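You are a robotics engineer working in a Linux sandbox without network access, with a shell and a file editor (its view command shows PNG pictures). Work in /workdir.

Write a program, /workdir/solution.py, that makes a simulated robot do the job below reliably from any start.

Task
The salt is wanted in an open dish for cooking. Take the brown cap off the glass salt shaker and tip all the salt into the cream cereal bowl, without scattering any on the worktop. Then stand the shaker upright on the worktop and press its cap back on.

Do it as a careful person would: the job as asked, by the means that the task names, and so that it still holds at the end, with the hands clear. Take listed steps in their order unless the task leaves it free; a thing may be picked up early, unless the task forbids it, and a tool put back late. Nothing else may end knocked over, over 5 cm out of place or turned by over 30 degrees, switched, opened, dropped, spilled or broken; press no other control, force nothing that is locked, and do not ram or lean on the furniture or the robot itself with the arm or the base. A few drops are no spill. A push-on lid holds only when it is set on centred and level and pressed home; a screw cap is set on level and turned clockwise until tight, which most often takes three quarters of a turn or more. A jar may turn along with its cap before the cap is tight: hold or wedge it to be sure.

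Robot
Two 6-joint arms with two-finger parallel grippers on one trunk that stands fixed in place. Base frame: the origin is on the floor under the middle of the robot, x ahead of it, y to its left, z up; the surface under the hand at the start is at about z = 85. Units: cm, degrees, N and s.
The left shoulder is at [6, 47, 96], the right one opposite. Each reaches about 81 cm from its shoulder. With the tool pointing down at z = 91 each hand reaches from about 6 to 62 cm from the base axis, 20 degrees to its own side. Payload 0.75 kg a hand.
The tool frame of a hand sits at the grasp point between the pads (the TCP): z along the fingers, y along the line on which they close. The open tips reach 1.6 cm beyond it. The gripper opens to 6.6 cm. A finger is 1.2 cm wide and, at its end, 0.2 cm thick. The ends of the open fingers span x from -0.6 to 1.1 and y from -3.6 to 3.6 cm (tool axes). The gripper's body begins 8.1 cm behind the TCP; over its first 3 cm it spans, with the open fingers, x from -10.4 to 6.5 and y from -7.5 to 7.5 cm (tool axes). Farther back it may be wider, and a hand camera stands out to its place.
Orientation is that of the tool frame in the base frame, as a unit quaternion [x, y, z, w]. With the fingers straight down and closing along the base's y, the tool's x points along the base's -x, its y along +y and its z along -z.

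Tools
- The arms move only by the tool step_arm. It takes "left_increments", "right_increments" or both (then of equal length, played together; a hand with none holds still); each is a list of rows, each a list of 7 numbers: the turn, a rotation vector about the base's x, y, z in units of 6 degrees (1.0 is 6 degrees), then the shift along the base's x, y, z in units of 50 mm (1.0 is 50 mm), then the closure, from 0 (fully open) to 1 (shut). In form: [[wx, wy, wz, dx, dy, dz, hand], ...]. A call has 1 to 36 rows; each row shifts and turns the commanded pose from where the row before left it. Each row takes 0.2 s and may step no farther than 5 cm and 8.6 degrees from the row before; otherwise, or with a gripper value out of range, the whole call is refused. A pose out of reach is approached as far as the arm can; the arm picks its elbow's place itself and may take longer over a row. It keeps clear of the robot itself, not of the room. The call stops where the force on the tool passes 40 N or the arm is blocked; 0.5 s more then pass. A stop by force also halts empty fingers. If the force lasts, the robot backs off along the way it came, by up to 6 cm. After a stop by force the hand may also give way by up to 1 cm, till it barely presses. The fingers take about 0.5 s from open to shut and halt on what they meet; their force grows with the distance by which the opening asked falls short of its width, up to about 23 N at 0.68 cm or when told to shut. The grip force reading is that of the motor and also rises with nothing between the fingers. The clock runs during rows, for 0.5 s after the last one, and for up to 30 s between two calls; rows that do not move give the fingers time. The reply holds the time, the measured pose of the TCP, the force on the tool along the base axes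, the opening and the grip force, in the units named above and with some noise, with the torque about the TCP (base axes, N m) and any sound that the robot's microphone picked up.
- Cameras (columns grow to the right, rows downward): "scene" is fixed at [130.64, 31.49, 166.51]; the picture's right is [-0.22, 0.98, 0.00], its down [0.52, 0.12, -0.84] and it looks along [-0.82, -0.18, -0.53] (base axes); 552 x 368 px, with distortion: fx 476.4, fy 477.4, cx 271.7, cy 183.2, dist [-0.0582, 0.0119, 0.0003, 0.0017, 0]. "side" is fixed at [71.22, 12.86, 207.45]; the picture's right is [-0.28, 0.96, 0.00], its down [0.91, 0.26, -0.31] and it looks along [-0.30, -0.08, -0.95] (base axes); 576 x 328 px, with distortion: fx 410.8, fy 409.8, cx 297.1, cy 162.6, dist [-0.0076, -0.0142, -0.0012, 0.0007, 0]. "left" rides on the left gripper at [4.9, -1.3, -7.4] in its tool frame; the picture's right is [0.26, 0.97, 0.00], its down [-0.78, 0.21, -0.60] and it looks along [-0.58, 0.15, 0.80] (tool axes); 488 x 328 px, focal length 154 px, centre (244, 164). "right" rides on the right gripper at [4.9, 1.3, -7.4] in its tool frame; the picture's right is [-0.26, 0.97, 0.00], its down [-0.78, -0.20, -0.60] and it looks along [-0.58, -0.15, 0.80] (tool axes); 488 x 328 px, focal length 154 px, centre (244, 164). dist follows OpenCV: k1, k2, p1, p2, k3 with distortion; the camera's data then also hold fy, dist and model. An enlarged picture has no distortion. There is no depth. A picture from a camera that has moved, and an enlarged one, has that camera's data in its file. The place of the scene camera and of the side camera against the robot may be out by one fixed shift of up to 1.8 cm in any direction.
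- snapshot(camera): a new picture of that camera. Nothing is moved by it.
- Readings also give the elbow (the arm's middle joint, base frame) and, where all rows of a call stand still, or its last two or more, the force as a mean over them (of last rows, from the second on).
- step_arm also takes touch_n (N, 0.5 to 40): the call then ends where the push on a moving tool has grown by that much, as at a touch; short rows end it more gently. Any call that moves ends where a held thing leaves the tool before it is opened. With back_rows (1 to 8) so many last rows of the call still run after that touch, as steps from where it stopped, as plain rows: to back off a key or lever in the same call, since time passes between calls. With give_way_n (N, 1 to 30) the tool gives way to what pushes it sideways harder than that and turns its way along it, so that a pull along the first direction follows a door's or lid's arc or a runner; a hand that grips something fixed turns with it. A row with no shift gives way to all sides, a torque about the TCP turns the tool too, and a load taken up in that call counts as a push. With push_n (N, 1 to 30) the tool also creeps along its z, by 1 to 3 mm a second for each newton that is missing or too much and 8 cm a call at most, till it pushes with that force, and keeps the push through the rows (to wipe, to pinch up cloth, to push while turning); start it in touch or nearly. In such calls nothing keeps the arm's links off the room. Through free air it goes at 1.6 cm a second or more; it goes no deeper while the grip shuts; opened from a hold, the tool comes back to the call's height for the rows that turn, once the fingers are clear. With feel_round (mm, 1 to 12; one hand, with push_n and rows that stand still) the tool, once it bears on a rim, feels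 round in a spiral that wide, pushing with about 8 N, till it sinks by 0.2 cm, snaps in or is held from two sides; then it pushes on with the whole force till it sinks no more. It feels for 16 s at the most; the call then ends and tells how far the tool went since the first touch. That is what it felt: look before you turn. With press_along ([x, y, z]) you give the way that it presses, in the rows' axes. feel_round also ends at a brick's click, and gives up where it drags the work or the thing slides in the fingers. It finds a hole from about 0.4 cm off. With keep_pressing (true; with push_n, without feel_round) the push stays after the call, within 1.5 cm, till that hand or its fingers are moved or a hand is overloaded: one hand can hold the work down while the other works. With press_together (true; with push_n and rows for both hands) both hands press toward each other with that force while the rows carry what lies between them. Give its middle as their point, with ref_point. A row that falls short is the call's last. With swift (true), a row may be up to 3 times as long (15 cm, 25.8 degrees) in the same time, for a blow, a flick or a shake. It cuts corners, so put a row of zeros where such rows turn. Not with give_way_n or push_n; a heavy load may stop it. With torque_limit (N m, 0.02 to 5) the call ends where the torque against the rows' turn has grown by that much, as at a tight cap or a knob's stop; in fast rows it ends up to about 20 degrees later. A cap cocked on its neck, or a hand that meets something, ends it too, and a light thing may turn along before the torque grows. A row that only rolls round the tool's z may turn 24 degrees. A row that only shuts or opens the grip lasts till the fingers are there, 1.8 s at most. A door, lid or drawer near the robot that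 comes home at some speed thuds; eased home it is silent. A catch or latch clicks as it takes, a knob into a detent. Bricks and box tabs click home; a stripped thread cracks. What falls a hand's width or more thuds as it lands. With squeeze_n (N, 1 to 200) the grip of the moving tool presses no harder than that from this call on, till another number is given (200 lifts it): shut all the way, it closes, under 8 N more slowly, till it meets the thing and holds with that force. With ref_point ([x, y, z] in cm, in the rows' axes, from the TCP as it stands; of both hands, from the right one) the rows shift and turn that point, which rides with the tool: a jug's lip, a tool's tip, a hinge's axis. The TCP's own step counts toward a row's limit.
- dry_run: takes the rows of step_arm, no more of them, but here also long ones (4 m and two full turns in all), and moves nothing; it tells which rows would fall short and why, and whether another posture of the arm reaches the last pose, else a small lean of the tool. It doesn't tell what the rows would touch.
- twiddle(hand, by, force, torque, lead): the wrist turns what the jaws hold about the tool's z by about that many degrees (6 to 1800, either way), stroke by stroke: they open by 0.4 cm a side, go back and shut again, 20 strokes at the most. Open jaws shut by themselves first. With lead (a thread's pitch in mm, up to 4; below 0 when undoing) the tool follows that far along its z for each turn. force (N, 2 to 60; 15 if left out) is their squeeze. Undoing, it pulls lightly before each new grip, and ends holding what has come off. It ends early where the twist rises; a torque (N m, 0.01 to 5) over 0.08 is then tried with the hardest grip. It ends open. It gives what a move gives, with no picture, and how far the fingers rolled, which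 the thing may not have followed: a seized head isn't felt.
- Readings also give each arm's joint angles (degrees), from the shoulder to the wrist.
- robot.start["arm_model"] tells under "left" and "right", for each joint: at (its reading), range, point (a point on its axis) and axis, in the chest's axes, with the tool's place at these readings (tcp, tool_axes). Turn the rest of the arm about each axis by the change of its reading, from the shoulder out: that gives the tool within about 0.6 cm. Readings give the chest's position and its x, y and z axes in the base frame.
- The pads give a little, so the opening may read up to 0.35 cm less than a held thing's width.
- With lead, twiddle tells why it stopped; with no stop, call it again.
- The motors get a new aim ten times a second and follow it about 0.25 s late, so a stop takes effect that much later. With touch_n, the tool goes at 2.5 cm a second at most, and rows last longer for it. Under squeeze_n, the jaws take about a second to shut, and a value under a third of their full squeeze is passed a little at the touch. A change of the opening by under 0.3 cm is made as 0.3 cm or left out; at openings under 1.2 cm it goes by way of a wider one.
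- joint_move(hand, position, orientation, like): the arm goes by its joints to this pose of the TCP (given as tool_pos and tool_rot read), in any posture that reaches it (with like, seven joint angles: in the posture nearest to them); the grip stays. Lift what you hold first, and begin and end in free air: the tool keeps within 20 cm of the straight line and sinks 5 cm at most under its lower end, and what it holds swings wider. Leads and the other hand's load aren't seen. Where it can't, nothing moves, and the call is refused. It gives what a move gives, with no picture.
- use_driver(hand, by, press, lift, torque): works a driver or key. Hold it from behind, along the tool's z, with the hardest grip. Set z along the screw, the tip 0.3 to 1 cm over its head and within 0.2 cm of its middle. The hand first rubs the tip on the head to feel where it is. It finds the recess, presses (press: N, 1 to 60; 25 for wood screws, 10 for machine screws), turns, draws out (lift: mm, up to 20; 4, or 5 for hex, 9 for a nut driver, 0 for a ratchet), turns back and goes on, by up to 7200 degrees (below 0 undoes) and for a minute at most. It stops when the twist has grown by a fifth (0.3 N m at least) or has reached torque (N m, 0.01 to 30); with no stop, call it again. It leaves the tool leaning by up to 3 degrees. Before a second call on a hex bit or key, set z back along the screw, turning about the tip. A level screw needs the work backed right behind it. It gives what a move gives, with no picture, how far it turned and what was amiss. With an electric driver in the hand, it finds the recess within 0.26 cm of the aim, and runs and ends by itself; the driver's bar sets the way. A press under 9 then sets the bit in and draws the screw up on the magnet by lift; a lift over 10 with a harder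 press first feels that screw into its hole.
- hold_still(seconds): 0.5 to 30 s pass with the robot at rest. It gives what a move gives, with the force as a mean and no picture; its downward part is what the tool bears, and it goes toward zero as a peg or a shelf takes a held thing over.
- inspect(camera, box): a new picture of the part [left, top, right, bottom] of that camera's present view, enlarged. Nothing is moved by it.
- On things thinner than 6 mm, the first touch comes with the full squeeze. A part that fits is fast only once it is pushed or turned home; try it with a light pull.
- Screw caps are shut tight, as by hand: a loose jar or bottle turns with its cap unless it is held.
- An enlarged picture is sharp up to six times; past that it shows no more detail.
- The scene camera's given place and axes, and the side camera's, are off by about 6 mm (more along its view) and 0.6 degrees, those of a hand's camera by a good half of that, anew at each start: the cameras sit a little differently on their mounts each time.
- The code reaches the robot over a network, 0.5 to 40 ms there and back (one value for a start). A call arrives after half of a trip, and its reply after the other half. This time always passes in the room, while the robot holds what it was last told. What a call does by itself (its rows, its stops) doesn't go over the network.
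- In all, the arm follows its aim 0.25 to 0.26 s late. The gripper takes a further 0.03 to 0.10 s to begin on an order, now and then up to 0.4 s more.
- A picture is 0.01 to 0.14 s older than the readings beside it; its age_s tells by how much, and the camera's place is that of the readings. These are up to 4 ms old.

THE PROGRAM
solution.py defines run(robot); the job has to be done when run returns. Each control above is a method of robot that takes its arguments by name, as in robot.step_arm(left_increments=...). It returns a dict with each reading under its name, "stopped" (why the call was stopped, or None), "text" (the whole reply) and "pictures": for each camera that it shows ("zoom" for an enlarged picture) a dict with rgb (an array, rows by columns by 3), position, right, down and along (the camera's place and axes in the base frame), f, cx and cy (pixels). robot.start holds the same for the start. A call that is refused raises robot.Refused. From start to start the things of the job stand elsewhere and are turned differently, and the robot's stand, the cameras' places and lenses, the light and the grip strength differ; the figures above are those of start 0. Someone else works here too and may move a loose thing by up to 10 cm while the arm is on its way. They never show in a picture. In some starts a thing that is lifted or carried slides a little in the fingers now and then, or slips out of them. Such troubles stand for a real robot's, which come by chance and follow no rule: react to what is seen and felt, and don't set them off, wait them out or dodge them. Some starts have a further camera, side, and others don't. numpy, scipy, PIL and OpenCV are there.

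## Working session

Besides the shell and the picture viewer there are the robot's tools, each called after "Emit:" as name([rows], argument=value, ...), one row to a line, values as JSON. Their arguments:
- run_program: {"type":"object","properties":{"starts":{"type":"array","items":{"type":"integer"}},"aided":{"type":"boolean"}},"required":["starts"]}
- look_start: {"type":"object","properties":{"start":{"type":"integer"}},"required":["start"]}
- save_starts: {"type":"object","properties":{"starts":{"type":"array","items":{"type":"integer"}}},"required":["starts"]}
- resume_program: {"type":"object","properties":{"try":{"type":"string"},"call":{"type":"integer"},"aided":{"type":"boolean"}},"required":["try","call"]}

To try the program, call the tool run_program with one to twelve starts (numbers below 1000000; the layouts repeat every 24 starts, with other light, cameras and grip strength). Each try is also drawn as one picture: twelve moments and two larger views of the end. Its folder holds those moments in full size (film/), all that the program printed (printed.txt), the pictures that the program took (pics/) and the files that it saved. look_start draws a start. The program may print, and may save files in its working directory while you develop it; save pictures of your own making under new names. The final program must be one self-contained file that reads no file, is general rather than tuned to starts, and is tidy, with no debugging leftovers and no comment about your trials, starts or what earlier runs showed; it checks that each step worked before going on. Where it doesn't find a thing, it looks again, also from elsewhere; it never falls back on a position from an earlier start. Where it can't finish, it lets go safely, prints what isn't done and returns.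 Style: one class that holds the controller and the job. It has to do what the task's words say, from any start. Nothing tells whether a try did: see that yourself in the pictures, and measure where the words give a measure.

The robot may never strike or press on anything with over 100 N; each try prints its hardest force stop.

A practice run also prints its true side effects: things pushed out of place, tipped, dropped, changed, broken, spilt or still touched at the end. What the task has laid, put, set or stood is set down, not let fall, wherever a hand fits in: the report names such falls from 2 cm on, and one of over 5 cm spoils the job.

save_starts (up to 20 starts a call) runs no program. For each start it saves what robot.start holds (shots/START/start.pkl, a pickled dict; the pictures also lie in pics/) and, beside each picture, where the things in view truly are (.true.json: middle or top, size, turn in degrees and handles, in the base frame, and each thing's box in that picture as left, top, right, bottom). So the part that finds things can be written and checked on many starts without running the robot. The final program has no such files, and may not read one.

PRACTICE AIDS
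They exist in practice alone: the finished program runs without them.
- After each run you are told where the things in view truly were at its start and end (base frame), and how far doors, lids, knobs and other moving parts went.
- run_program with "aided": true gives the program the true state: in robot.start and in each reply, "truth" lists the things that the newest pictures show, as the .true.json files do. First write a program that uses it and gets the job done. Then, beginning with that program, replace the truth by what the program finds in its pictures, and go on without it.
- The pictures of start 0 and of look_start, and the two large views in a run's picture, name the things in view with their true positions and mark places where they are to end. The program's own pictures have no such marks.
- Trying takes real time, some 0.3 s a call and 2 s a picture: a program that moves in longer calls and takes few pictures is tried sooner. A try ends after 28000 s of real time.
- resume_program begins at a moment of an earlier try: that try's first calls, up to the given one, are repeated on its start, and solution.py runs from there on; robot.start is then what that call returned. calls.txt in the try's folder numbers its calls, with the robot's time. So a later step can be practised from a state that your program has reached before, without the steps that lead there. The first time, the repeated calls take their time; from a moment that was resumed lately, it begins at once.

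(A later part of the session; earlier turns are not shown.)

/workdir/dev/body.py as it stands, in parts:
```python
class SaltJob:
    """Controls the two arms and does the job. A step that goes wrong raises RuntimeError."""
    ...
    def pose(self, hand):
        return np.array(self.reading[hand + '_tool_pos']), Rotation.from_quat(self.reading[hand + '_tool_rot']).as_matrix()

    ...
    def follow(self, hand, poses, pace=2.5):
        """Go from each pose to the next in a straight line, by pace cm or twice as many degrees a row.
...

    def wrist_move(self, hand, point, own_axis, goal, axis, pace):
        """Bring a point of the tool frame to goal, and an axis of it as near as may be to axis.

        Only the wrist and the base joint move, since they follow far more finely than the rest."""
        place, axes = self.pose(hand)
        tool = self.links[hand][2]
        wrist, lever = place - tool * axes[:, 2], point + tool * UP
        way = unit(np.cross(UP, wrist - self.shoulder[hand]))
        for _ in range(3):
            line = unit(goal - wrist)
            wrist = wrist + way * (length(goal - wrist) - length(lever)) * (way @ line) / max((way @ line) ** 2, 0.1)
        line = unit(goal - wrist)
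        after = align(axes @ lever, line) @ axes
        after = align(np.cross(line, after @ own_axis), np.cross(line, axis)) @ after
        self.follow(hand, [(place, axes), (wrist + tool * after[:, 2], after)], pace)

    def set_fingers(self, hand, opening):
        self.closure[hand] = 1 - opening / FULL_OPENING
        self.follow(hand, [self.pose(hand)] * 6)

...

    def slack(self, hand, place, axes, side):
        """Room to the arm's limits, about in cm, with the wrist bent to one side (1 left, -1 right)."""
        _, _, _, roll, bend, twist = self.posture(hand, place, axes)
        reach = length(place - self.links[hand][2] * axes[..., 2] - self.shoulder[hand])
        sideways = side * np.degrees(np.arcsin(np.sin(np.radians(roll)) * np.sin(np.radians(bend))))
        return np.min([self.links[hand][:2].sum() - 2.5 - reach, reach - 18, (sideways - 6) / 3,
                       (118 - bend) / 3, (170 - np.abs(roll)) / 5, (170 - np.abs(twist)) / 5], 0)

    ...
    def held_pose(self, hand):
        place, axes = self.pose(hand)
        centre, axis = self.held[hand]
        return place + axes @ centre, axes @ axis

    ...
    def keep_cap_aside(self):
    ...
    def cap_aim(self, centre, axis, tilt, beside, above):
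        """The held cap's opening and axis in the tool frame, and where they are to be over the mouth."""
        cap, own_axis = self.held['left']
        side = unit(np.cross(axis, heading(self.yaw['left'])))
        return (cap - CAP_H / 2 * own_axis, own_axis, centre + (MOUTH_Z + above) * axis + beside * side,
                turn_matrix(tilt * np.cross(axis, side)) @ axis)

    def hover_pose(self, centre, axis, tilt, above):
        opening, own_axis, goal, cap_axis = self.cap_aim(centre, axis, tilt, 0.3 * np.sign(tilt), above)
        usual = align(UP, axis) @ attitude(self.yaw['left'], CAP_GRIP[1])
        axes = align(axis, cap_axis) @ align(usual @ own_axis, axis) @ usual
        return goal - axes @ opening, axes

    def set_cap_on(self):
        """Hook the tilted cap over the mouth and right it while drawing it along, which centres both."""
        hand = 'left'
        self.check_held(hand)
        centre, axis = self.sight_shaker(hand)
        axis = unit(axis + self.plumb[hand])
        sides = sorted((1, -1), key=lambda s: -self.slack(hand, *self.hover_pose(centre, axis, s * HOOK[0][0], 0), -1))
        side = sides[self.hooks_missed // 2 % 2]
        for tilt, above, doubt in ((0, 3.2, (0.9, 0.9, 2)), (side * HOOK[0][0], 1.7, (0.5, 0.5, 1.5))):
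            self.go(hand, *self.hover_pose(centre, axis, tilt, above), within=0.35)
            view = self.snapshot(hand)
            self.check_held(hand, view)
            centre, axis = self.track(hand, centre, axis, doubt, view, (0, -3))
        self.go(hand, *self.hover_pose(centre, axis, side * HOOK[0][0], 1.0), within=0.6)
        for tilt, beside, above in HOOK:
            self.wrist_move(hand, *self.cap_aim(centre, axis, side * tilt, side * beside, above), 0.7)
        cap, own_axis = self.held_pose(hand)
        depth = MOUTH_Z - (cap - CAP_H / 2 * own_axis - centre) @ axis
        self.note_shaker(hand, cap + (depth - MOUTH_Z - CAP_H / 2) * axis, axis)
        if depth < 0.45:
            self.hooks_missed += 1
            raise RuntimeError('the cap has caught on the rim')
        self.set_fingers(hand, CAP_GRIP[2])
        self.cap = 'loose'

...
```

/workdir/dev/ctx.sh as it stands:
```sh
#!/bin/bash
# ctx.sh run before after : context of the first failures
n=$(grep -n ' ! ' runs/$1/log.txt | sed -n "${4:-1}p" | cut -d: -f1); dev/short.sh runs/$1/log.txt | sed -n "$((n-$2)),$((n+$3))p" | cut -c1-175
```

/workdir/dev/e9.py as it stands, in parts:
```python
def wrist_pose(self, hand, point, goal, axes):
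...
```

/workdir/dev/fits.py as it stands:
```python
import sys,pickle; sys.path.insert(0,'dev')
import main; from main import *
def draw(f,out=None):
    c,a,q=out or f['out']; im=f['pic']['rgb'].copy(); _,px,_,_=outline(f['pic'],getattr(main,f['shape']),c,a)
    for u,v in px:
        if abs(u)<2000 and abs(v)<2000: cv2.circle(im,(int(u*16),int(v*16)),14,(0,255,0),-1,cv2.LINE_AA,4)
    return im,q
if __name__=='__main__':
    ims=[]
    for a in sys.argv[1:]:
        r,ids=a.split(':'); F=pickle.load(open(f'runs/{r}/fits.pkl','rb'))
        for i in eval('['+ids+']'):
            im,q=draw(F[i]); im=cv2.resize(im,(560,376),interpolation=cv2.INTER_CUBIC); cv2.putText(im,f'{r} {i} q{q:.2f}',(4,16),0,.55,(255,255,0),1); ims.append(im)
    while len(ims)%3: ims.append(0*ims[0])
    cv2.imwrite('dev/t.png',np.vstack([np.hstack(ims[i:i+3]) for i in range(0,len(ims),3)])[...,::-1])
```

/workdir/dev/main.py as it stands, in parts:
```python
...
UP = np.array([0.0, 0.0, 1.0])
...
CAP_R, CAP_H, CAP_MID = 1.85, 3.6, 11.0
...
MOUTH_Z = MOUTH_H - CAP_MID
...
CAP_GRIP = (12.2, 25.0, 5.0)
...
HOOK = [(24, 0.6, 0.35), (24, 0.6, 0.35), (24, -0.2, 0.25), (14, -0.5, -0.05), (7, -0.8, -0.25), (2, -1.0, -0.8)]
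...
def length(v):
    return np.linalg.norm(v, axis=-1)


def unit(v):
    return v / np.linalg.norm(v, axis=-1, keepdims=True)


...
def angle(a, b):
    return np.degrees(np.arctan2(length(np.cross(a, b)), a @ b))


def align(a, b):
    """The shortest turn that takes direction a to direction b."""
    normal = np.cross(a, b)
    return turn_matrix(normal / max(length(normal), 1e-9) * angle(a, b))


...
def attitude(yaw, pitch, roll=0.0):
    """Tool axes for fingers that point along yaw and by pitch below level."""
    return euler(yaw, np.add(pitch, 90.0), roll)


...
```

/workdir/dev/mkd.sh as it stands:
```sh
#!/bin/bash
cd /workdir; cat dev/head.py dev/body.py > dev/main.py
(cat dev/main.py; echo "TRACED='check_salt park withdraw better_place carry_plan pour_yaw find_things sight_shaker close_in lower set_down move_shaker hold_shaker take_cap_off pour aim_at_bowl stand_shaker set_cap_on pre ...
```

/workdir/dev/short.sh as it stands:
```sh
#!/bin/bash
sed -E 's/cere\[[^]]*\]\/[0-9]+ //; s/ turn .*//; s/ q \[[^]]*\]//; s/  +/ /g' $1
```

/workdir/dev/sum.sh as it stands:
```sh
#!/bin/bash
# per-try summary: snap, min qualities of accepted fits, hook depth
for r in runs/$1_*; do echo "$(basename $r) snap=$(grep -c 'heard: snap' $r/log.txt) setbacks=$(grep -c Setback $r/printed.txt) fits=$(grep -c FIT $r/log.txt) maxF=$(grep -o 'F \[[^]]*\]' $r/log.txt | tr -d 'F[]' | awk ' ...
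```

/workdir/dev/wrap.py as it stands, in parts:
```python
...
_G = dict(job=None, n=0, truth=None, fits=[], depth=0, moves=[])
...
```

```bash
cd /workdir; dev/sum.sh 032 | tr '\n' ';'; echo; dev/short.sh runs/032_start44/log.txt | awk '/> set_cap_on/{c++} c>=1' | cut -c1-140 | head -95
```

```text
032_start40 snap=1 setbacks=0 fits=69 maxF=26;032_start41 snap=1 setbacks=0 fits=32 maxF=24;032_start42 snap=1 setbacks=0 fits=56 maxF=27;032_start43 snap=1 setbacks=0 fits=33 maxF=28;032_start44 snap=1 setbacks=2 fits=45 maxF=36;032_start45 snap=1 setbacks=1 fits=74 maxF=21;032_start46 snap=1 setbacks=1 fits=48 maxF=24;032_start47 snap=1 setbacks=0 fits=59 maxF=31;032_start48 snap=1 setbacks=2 fits=56 maxF=25;032_start49 snap=1 setbacks=0 fits=78 maxF=31;032_start50 snap=1 setbacks=0 fits=34 maxF=28;032_start51 snap=1 setbacks=0 fits=44 maxF=28;
 94.3 > set_cap_on
 94.3 #101 FIT23 cap_shape [ 46.5 7.76 100.05] [2.1 2.4] d [ 0. 0.04 -0.05] q 0.64 | 
 94.3 > sight_shaker left
 94.3 #102 step l n=8 [ 46.42 5.14 106.96] F [-22. 13. -8.] w 3.5
 96.9 #103 step l n=1 [ 46.36 5.12 106.71] F [-20. 13. -8.] w 3.5
 97.6 #105 FIT24 open_shape [45.83 -3.92 93.78] [-2.3 -0.6] d [ 0.65 -1.12 -1.4 ] q 0.70 | 
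 97.6 = sight_shaker (array([45.83, -3.92, 93.78]), array([-0.04, -0.01, 1. ]))
 97.6 #106 step l n=6 [45.09 -3.79 98.86] F [-18. 17. -1.] w 3.5
 99.5 #107 step l n=1 [45.49 -3.95 99.21] F [-11. 8. -1.] w 3.5
 100.2 #109 FIT25 cap_shape [45.72 -4.11 98.01] [-2.9 -2. ] d [0.02 0.02 0.02] q 0.62 | 
 100.2 #110 FIT26 open_shape [45.19 -2.78 95.2 ] [-3.6 -1.7] d [-0.64 1.14 1.42] q 0.85 | 
 100.2 #111 step l n=7 [43.3 -2.49 98.76] F [ 18. -14. -3.] w 3.5
 102.4 #113 FIT27 cap_shape [44.09 -2.75 97.44] [-25.2 4.6] d [ 0.11 -0.02 -0.33] q 0.59 | 
 102.4 #114 FIT28 open_shape [45.01 -2.54 95.41] [-3.3 -3.2] d [-0.18 0.24 0.21] q 0.67 | 
 102.4 #115 step l n=1 [43.08 -2.43 98.85] F [ 18. -14. -3.] w 3.5
 103.3 #116 step l n=2 [42.74 -2.35 98.08] F [ 14. -10. -4.] w 3.5
 104.3 #117 step l n=1 [42.73 -2.31 98.02] F [10. -6. -4.] w 3.5
 105.0 #118 step l n=4 [43.53 -2.74 98.16] F [ 8. -6. -3.] w 3.5
 106.3 #119 step l n=13 [44.4 -2.85 98.4 ] F [ 5. -4. -2.] w 3.5
 109.5 #120 step l n=12 [45.07 -2.97 98.91] F [-8. 10. 1.] w 3.5
 112.4 #121 step l n=8 [45.38 -2.57 99.12] F [-3. 5. 5.] w 3.5
 114.5 ! set_cap_on RuntimeError('the cap has caught on the rim')
 114.5 > recover
 114.5 > keep_cap_aside
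 114.5 #122 step l n=3 [45.25 -2.25 99.41] F [-2. 2. -9.] w 3.5
 115.6 #123 step l n=3 [ 45.44 -2.38 101.22] F [-2. -2. -9.] w 3.5
 116.8 #124 step l n=11 [ 47.44 8.58 102.96] F [-19. 8. -2.] w 3.5
 119.5 #125 step l n=1 [ 47.15 8.58 102.25] F [0. 1. 4.] w 3.5
 120.2 > let_go right
 120.2 > park right
 120.2 > set_cap_on
 120.2 #127 FIT29 cap_shape [ 47.24 8.26 100.67] [1.7 5.2] d [ 0.02 -0.02 -0.05] q 0.64 | 
 120.2 > sight_shaker left
 120.2 #128 step l n=9 [ 45.88 5.71 106.08] F [-1. 2. -9.] w 3.5
 122.7 #129 step l n=1 [ 45.83 5.67 106.65] F [ 21. -13. 5.] w 3.5
 123.4 #131 FIT30 open_shape [46.67 -1.55 94.2 ] [-3.9 -3.2] d [ 0.91 0.75 -1.26] q 0.66 | 
 123.4 = sight_shaker (array([46.67, -1.55, 94.2 ]), array([-0.07, -0.06, 1. ]))
 123.4 #132 step l n=5 [45.66 -1.4 99.85] F [-17. 14. -3.] w 3.5
 125.1 #133 step l n=1 [ 46.24 -1.8 100.25] F [-21. 14. -3.] w 3.5
 125.8 #135 FIT31 cap_shape [46.48 -1.88 98.71] [-4. -1.6] d [-0.02 0.02 0.05] q 0.58 | 
 125.8 #136 FIT32 open_shape [45.92 -0.86 95.21] [-3.4 -2.1] d [-0.75 0.69 1.01] q 0.75 | 
 125.8 #137 step l n=6 [43.92 -0.72 99.11] F [ 17. -13. -2.] w 3.5
 127.8 #139 FIT33 cap_shape [44.72 -0.83 97.75] [-25.7 1.4] d [-0.01 0.05 -0.03] q 0.58 | 
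 127.8 #140 FIT34 open_shape [45.73 -0.73 95.45] [-3.5 -2.5] d [-0.19 0.13 0.24] q 0.70 | 
 127.8 #141 step l n=1 [43.79 -0.58 98.82] F [ 18. -13. -2.] w 3.5
 128.7 #142 step l n=2 [43.36 -0.63 98.2 ] F [ 8. -5. -3.] w 3.5
 129.6 #143 step l n=1 [43.48 -0.74 98.03] F [11. -7. -4.] w 3.5
 130.4 #144 step l n=4 [44.22 -0.89 97.94] F [ 7. -4. -3.] w 3.5
 131.9 #145 step l n=12 [45.11 -0.94 97.75] F [-1. 3. -6.] w 3.5
 134.8 #146 step l n=9 [45.87 -1.09 97.93] F [-4. 6. -5.] w 3.5
 137.1 #147 step l n=9 [46.38 -1.16 98.04] F [-1. 2. 1.] w 3.5
 139.4 ! set_cap_on RuntimeError('the cap has caught on the rim')
 139.4 > recover
 139.4 > keep_cap_aside
 139.4 #148 step l n=5 [ 46.41 -1.18 101.8 ] F [ 1. -3. -7.] w 3.5
 141.1 #149 step l n=11 [ 48.28 10.28 102.73] F [-19. 7. -1.] w 3.5
 143.8 #150 step l n=1 [ 48.11 9.87 102.09] F [-19. 8. -2.] w 3.5
 144.5 > let_go right
 144.5 > park right
 144.5 > set_cap_on
 144.5 #152 FIT35 cap_shape [ 48.17 9.56 100.52] [1.7 4.8] d [ 0.01 -0.07 -0.01] q 0.64 | 
 144.5 > sight_shaker left
 144.5 #153 step l n=8 [ 47.96 6.91 106.3 ] F [-24. 13. -8.] w 3.5
 146.8 #154 step l n=1 [ 47.83 6.84 106.17] F [14. -8. -1.] w 3.5
 147.5 #156 FIT36 open_shape [47.64 -1.88 93.94] [-2.7 -1.7] d [ 0.97 -0.93 -1.55] q 0.68 | 
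 147.5 = sight_shaker (array([47.64, -1.88, 93.94]), array([-0.05, -0.03, 1. ]))
 147.5 #157 step l n=6 [ 46.84 -1.57 100. ] F [-20. 15. -2.] w 3.5
 149.4 #158 step l n=1 [47.11 -1.97 99.89] F [-21. 16. -2.] w 3.5
 150.2 #160 FIT37 cap_shape [47.34 -2.05 98.27] [-3.2 -0.7] d [ 0.03 0.05 -0.04] q 0.59 | 
 150.2 #161 FIT38 open_shape [47.11 -0.84 95.22] [-3.2 -2. ] d [-0.54 1.04 1.27] q 0.77 | 
 150.2 #162 step l n=7 [48.82 -1.12 99.6 ] F [-30. 20. -4.] w 3.5
 152.4 #163 step l n=1 [48.46 -1.21 99.85] F [ 9. -6. -0.] w 3.5
 153.1 #165 FIT39 cap_shape [48.01 -1.18 98.23] [20.1 -5.5] d [-0.01 -0.02 -0.03] q 0.58 | 
 153.1 #166 FIT40 open_shape [47.19 -1.22 95.05] [-3.3 -1.6] d [ 0.08 -0.38 -0.17] q 0.61 | 
 153.1 #167 step l n=1 [48.29 -1.35 98.11] F [12. -6. 6.] w 3.5
 154.0 #168 step l n=1 [48.58 -1.58 99.66] F [-20. 14. -5.] w 3.5
 154.8 #169 step l n=1 [48.53 -1.48 98.32] F [-0. -0. 4.] w 3.5
 155.5 #170 step l n=1 [48.76 -1.47 97.75] F [13. -8. 5.] w 3.5
 156.2 #171 step l n=2 [48.87 -1.32 97.67] F [ 15. -10. 4.] w 3.5
 157.2 #172 step l n=2 [48.22 -1.3 98.16] F [-28. 18. -3.] w 3.5
 158.1 #173 step l n=10 [47.14 -1.25 97.86] F [-1. 1. 1.] w 3.5
 160.7 #174 step l n=7 [46.54 -1.05 97.39] F [ 0. 0. -0.] w 3.5
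 162.6 #175 step l n=5 [46.14 -0.88 97.06] F [16. -9. 3.] w 3.5
 164.2 #176 step l n=5 [46.12 -0.88 96.98] F [ 8. -5. 2.] w 5.0
 165.9 > press_cap_home
 165.9 #178 FIT41 capped_shape [46.19 -1.12 95.24] [-3.3 -1.6] d [-0.1 -0.1 0.24] q 0.70 | 
 165.9 > close_in left (12.2, 25.0, 5.0) [46.19 -1.12 95.24] [-0.06 -0.03 1. ] ()
 165.9 #179 step l n=5 [46.1 -0.89 96.97] F [ 7. -4. 2.] w 5.0
 167.5 #180 step l n=7 [46.2 -0.75 96.54] F [ 23. -14. -3.] w 5.0
 169.5 #182 FIT42 capped_shape [45.96 -0.75 95.23] [-3.1 -2.6] d [-0.22 0.36 -0.01] q 0.80 | 
 169.5 #183 step l n=1 [45.93 -0.43 96.48] F [ 20. -14. -3.] w 5.0
 170.3 #185 FIT43 capped_shape [45.96 -0.76 95.21] [-3.1 -2.9] d [-0. -0. -0.02] q 0.83 | 
 170.3 #186 step l n=5 [45.96 -0.31 96.48] F [ 20. -14. 0.] w 3.52
 172.1 #187 step l n=2 [45.97 -0.31 96.43] F [11. -6. 6.] w 3.52
 173.1 #188 step l n=2 [45.97 -0.34 96.43] F [-14. 11. 3.] w 3.52
```

```bash
cd /workdir; dev/ctx.sh 032_start46 14 12;  grep -B8 -m1 'held up' runs/032_start46/log.txt | grep step | cut -c1-150
```

```text
 23.5 #23 FIT5 capped_shape [65.42 9.27 96.41] [2.7 1.4] d [0.59 0.25 0.29] q 0.64 | 
 23.5 #24 step l n=3 [63.5 11.48 93.48] F [-17. 9. 4.] w 6.6
 24.8 #26 FIT6 capped_shape [65.26 9.43 96.26] [1.9 2.3] d [-0.16 0.15 -0.16] q 0.61 | 
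 24.8 #27 step l n=2 [64.82 9.74 92.72] F [-19. 10. 5.] w 6.6
 25.9 #29 FIT7 capped_shape [65.2 9.52 96.32] [1.7 2.3] d [-0.06 0.1 0.06] q 0.59 | 
 25.9 #30 step l n=5 [64.9 9.6 92.75] F [-17. 9. 4.] w 3.47
 27.9 #31 step l n=3 [64.91 9.58 94.8 ] F [ -0. 2. -11.] w 3.47
 29.0 #32 step l n=1 [64.95 9.59 96.06] F [ 14. -8. -10.] w 3.47
 29.7 #34 FIT8 capped_shape [65.33 9.56 99.59] [2.1 2.1] d [ 0.07 0.07 -0.04] q 0.62 | 
 29.7 > set_down left [46.22 9.87 96.32] [0.04 0.02 1. ] -71.82904316507114
 29.7 #35 step l n=10 [46.35 10.25 98.07] F [16. -8. -7.] w 3.43
 32.4 #36 step l n=2 [46.06 10.18 97.77] F [ 5. -2. 12.] w 3.43
 33.4 #37 step l n=1 [46.26 9.96 97.69] F [-7. 6. 16.] w 3.42
 34.1 #38 step l n=2 [45.87 10.02 97.75] F [ -1. 1. -13.] w 3.42
 35.0 ! set_down RuntimeError('the left hand is held up')
 35.0 ! move_shaker RuntimeError('the left hand is held up')
 35.0 ! hold_shaker RuntimeError('the left hand is held up')
 35.0 > recover
 35.0 > let_go left
 35.0 > lower left [-0. -0. -1.] 24
 35.0 #39 step l n=2 [45.97 10.12 97.72] F [ 4. -3. 6.] w 3.42
 36.0 #40 step l n=2 [45.97 10.11 97.71] F [ 2. -1. 10.] w 3.42
 36.9 #41 step l n=2 [46.04 10.09 97.67] F [ 2. -2. 12.] w 3.42
 37.9 #42 step l n=1 [45.89 10.08 97.68] F [-1. 1. -8.] w 3.42
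 38.6 > withdraw left
 38.6 #43 step l n=5 [45.92 10.07 97.69] F [ 1. 1. -7.] w 6.02
 40.3 #44 step l n=8 [ 43.48 18.41 105.97] F [12. -6. -4.] w 6.02
  27.9      #31 step l n=3 [64.91  9.58 94.8 ] q [  24.   45.   72.  110.   32. -117.] F [ -0.   2. -11.] w 3.47
  29.0      #32 step l n=1 [64.95  9.59 96.06] q [  24.   44.   72.  110.   32. -117.] F [ 14.  -8. -10.] w 3.47
  29.7       #35 step l n=10 [46.35 10.25 98.07] q [  28.   21.  110.  115.   49. -134.] F [16. -8. -7.] w 3.43
  32.4       #36 step l n=2 [46.06 10.18 97.77] q [  28.   22.  111.  118.   51. -138.] F [ 5. -2. 12.] w 3.43
  33.4       #37 step l n=1 [46.26  9.96 97.69] q [  28.   22.  111.  117.   51. -137.] F [-7.  6. 16.] w 3.42
  34.1       #38 step l n=2 [45.87 10.02 97.75] q [  28.   21.  110.  111.   48. -130.] F [ -1.   1. -13.] w 3.42
```

```bash
cd /workdir; grep -E '#(11[1-9]|12[01]|13[7-9]|14[0-7]|16[2-9]|17[0-5]) step' runs/032_start44/log.txt | cut -c1-125; sed -n 1,200p runs/032_start44/calls.txt | sed -n '114p;121p;140p;147p'; ls runs/032_start44/film
```

```text
 100.2     #111 step l n=7 [43.3  -2.49 98.76] q [  42.   30.   82.   74.   39. -123.] F [ 18. -14.  -3.] w 3.5
 102.4     #115 step l n=1 [43.08 -2.43 98.85] q [  43.   28.   83.   68.   36. -119.] F [ 18. -14.  -3.] w 3.5
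 103.3     #116 step l n=2 [42.74 -2.35 98.08] q [  44.   28.   84.   64.   35. -114.] F [ 14. -10.  -4.] w 3.5
 104.3     #117 step l n=1 [42.73 -2.31 98.02] q [  44.   28.   84.   63.   35. -113.] F [10. -6. -4.] w 3.5
 105.0     #118 step l n=4 [43.53 -2.74 98.16] q [  45.   28.   84.   61.   29. -110.] F [ 8. -6. -3.] w 3.5
 106.3     #119 step l n=13 [44.4  -2.85 98.4 ] q [ 47.  27.  83.  52.  23. -84.] F [ 5. -4. -2.] w 3.5
 109.5     #120 step l n=12 [45.07 -2.97 98.91] q [ 50.  27.  83.  26.  16. -43.] F [-8. 10.  1.] w 3.5
 112.4     #121 step l n=8 [45.38 -2.57 99.12] q [ 51.  26.  83.   2.  16. -11.] F [-3.  5.  5.] w 3.5
 125.8     #137 step l n=6 [43.92 -0.72 99.11] q [  40.   28.   84.   68.   40. -119.] F [ 17. -13.  -2.] w 3.5
 127.8     #141 step l n=1 [43.79 -0.58 98.82] q [  41.   27.   85.   69.   38. -120.] F [ 18. -13.  -2.] w 3.5
 128.7     #142 step l n=2 [43.36 -0.63 98.2 ] q [  42.   27.   86.   66.   37. -117.] F [ 8. -5. -3.] w 3.5
 129.6     #143 step l n=1 [43.48 -0.74 98.03] q [  42.   27.   86.   64.   35. -116.] F [11. -7. -4.] w 3.5
 130.4     #144 step l n=4 [44.22 -0.89 97.94] q [  43.   27.   86.   62.   31. -112.] F [ 7. -4. -3.] w 3.5
 131.9     #145 step l n=12 [45.11 -0.94 97.75] q [ 44.  26.  86.  59.  25. -93.] F [-1.  3. -6.] w 3.5
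 134.8     #146 step l n=9 [45.87 -1.09 97.93] q [ 46.  26.  86.  53.  19. -75.] F [-4.  6. -5.] w 3.5
 137.1     #147 step l n=9 [46.38 -1.16 98.04] q [ 48.  26.  86.  28.  14. -40.] F [-1.  2.  1.] w 3.5
 150.2     #162 step l n=7 [48.82 -1.12 99.6 ] q [ 33.  55.  32.  58.  79. -56.] F [-30.  20.  -4.] w 3.5
 152.4     #163 step l n=1 [48.46 -1.21 99.85] q [ 34.  55.  31.  58.  80. -56.] F [ 9. -6. -0.] w 3.5
 153.1     #167 step l n=1 [48.29 -1.35 98.11] q [ 34.  56.  34.  59.  79. -58.] F [12. -6.  6.] w 3.5
 154.0     #168 step l n=1 [48.58 -1.58 99.66] q [ 34.  55.  32.  59.  79. -58.] F [-20.  14.  -5.] w 3.5
 154.8     #169 step l n=1 [48.53 -1.48 98.32] q [ 34.  56.  34.  59.  78. -58.] F [-0. -0.  4.] w 3.5
 155.5     #170 step l n=1 [48.76 -1.47 97.75] q [ 34.  56.  34.  58.  78. -58.] F [13. -8.  5.] w 3.5
 156.2     #171 step l n=2 [48.87 -1.32 97.67] q [ 33.  56.  35.  59.  77. -59.] F [ 15. -10.   4.] w 3.5
 157.2     #172 step l n=2 [48.22 -1.3  98.16] q [ 33.  56.  35.  60.  79. -61.] F [-28.  18.  -3.] w 3.5
 158.1     #173 step l n=10 [47.14 -1.25 97.86] q [ 34.  56.  35.  60.  81. -73.] F [-1.  1.  1.] w 3.5
 160.7     #174 step l n=7 [46.54 -1.05 97.39] q [ 34.  56.  35.  60.  83. -82.] F [ 0.  0. -0.] w 3.5
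 162.6     #175 step l n=5 [46.14 -0.88 97.06] q [ 34.  56.  35.  59.  84. -89.] F [16. -9.  3.] w 3.5
114 102.5 s inspect
121 114.5 s step_arm
140 127.9 s inspect
147 139.4 s step_arm
00_0s.png
01_11s.png
02_26s.png
03_45s.png
04_55s.png
05_71s.png
06_82s.png
07_105s.png
08_126s.png
09_152s.png
10_169s.png
11_191s.png
```

```bash
cd /workdir; python3 dev/fits.py 032_start44:26,27,28,32,33,34,38,39,40
```

```text
(no output)
```

View /workdir/dev/t.png

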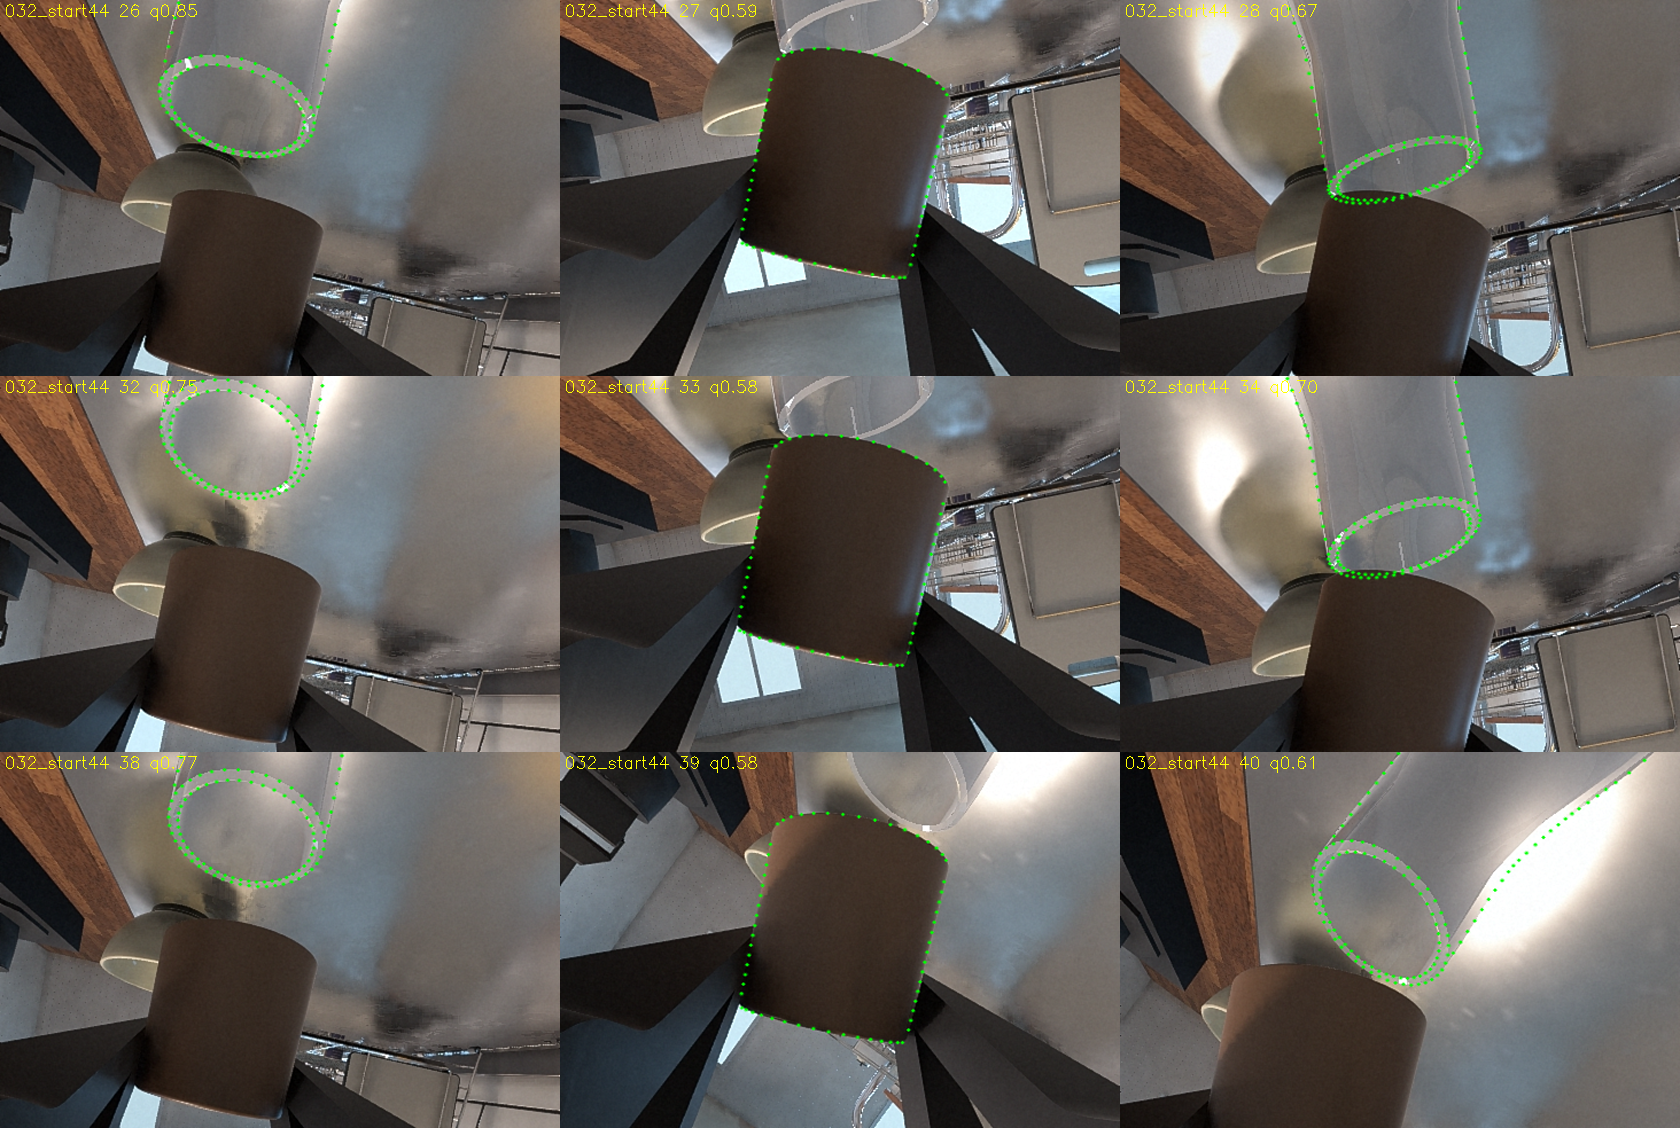

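```bash
cd /workdir; ls dev/e*.py; cat dev/e10.py 2>/dev/null | head -70
```

```text
dev/e1.py
dev/e10.py
dev/e11.py
dev/e12.py
dev/e13.py
dev/e14.py
dev/e2.py
dev/e3.py
dev/e4.py
dev/e5.py
dev/e6.py
dev/e7.py
dev/e8.py
dev/e9.py
dev/exh.py
TRACED += ['find_mouth']
VARIANTS = {
 'A': [(24, 0.6, 0.35), (24, 0.6, 0.35), (24, -0.4, 0.25), (12, -0.55, -0.25), (2, -0.6, -0.8)],
 'B': [(24, 0.6, 0.35), (24, 0.6, 0.35), (24, -0.2, 0.25), (14, -0.5, -0.05), (7, -0.8, -0.25), (2, -1.0, -0.8)],
}
def _full():
    T = _G['truth'] or []
    sh = [t for t in T if t['name'] == 'salt shaker']; li = [t for t in T if t['name'] == 'lid' and abs(max(t['size']) - 3.7) < .6 and min(t['size']) > 3]
    return (sh[0] if sh else None), (li[0] if li else None)
_wm = SaltJob.wrist_move
_rec = []
def wm(self, hand, point, own_axis, goal, axis, pace):
    _wm(self, hand, point, own_axis, goal, axis, pace)
    place, axes = self.pose(hand)
    self.robot.snapshot(camera='scene')
    _rec[-1]['stages'].append(dict(goal=goal, axis=axis, got=place + axes @ point, got_axis=axes @ own_axis, truth=_full()))
SaltJob.wrist_move = wm
_sco = SaltJob.set_cap_on
def sco(self):
    global HOOK
    rng = np.random.default_rng(int(self.reading['time_s'] * 100))
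    for i in range(8):
        name = list(VARIANTS)[i % len(VARIANTS)]; HOOK = VARIANTS[name]
        self.setbacks = i // len(VARIANTS)
        try:
            centre, axis = self.find_mouth()
            err = np.array([0, 0, 0.0])
            _rec.append(dict(name=name, centre=centre, axis=axis, err=err, stages=[], before=_full(), side=self.cap_aim(centre, axis, 0, 1, 0)[2] - self.cap_aim(centre, axis, 0, 0, 0)[2]))
            d = self.hook_cap(centre + err, axis); _rec[-1]['depth'] = d
            print('HOOK', name, self.setbacks % 2, round(d, 2))
            self.offset['left'] = self.cap_aim(centre, axis, 0, HOOK[-1][1], -MOUTH_Z)[2] - self.shaker
        except RuntimeError as e:
            print('ERR', e)
        self.keep_cap_aside()
        _pk.dump(_rec, open('hooks.pkl', 'wb'))
    HOOK = VARIANTS['A']; self.setbacks = 0
    SaltJob.set_cap_on = _sco
SaltJob.set_cap_on = sco
```

```bash
cd /workdir; python3 - <<'EOF'
b=open('dev/body.py').read()
def rep(s,a,c):
    assert s.count(a)==1,a
    return s.replace(a,c)
i=b.index('    def wrist_move(self'); j=b.index('    def set_fingers(self')
b=b[:i]+b[j:]
b=rep(b,'''    def slack(self, hand''','''    def wrist_pose(self, hand, pose, point, own_axis, goal, axis):
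        """The pose that brings a point of the tool frame to goal, and an axis of it as near as may be to axis.

        It differs from the given pose in the wrist and base joints alone, which follow most finely."""
        place, axes = pose
        tool = self.links[hand][2]
        wrist, lever = place - tool * axes[:, 2], point + tool * UP
        way = unit(np.cross(UP, wrist - self.shoulder[hand]))
        for _ in range(3):
            line = unit(goal - wrist)
            wrist = wrist + way * (length(goal - wrist) - length(lever)) * (way @ line) / max((way @ line) ** 2, 0.1)
        line = unit(goal - wrist)
        axes = align(axes @ lever, line) @ axes
        axes = align(np.cross(line, axes @ own_axis), np.cross(line, axis)) @ axes
        return wrist + tool * axes[:, 2], axes

    def slack(self, hand''')
b=rep(b,'''        opening, own_axis, goal, cap_axis = self.cap_aim(centre, axis, tilt, 0.3 * np.sign(tilt), above)
        usual = align(UP, axis) @ attitude(self.yaw['left'], CAP_GRIP[1])
        axes = align(axis, cap_axis) @ align(usual @ own_axis, axis) @ usual
        return goal - axes @ opening, axes
''','''        opening, own_axis, goal, _ = self.cap_aim(centre, axis, 0, 0, above)
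        usual = align(UP, axis) @ attitude(self.yaw['left'], CAP_GRIP[1])
        axes = align(usual @ own_axis, axis) @ usual
        aim = self.cap_aim(centre, axis, tilt, 0.3 * np.sign(tilt), above)
        return self.wrist_pose('left', (goal - axes @ opening, axes), *aim)
''')
b=rep(b,'''        sides = sorted((1, -1), key=lambda s: -self.slack(hand, *self.hover_pose(centre, axis, s * HOOK[0][0], 0), -1))
        side = sides[self.hooks_missed // 2 % 2]
''','''        side = -1 if self.hooks_missed % 3 == 2 else 1
''')
b=rep(b,'''            self.wrist_move(hand, *self.cap_aim(centre, axis, side * tilt, side * beside, above), 0.7)
''','''            aim = self.cap_aim(centre, axis, side * tilt, side * beside, above)
            self.follow(hand, [self.pose(hand), self.wrist_pose(hand, self.pose(hand), *aim)], 0.7)
''')
open('dev/body.py','w').write(b)
EOF
cat > dev/e15.py <<'EOF'
_sco, _new_hover = SaltJob.set_cap_on, SaltJob.hover_pose
def _old_hover(self, centre, axis, tilt, above):
    opening, own_axis, goal, cap_axis = self.cap_aim(centre, axis, tilt, 0.3 * np.sign(tilt), above)
    usual = align(UP, axis) @ attitude(self.yaw['left'], CAP_GRIP[1])
    axes = align(axis, cap_axis) @ align(usual @ own_axis, axis) @ usual
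    return goal - axes @ opening, axes
_ns = SaltJob.note_shaker
def sco(self):
    SaltJob.set_cap_on = _sco; out = []
    home = self.shaker + self.offset['left']
    for name in ['N+', 'N-', 'N+', 'N-', 'N+', 'N-']:
        SaltJob.hover_pose = _new_hover if name[0] == 'N' else _old_hover
        self.hooks_missed = 0 if name[1] == '+' else 2
        rec = {}
        def ns(hand, centre, axis):
            cap, own = self.held_pose(hand); rec['d'] = (centre - cap) @ axis + MOUTH_Z + CAP_H / 2; rec['tilt'] = angle(own, axis); _ns(self, hand, centre, axis)
        self.note_shaker = ns; self.set_fingers = lambda *a: None
        n0 = len(_G['moves'])
        try: _sco(self); ok = ''
        except RuntimeError as e: ok = '!' + str(e)[-8:]
        del self.note_shaker, self.set_fingers
        qs = np.array([m[1]['left_joint angles'] for m in _G['moves'][n0:]])
        out.append('%s %.2f t%.0f b%.0f%s' % (name, rec.get('d', 9), rec.get('tilt', 99), np.abs(qs[-6:, 5]).min(), ok))
        if self.snapped: out.append('snapped'); break
        self.cap = 'off'; self.keep_cap_aside()
    print(' | '.join(out)); SaltJob.hover_pose = _new_hover; self.hooks_missed = 0
    if self.snapped: self.set_fingers('left', 5); self.cap = 'loose'
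SaltJob.set_cap_on = sco
EOF
dev/mkd.sh e15
```

```text
(no output)
```

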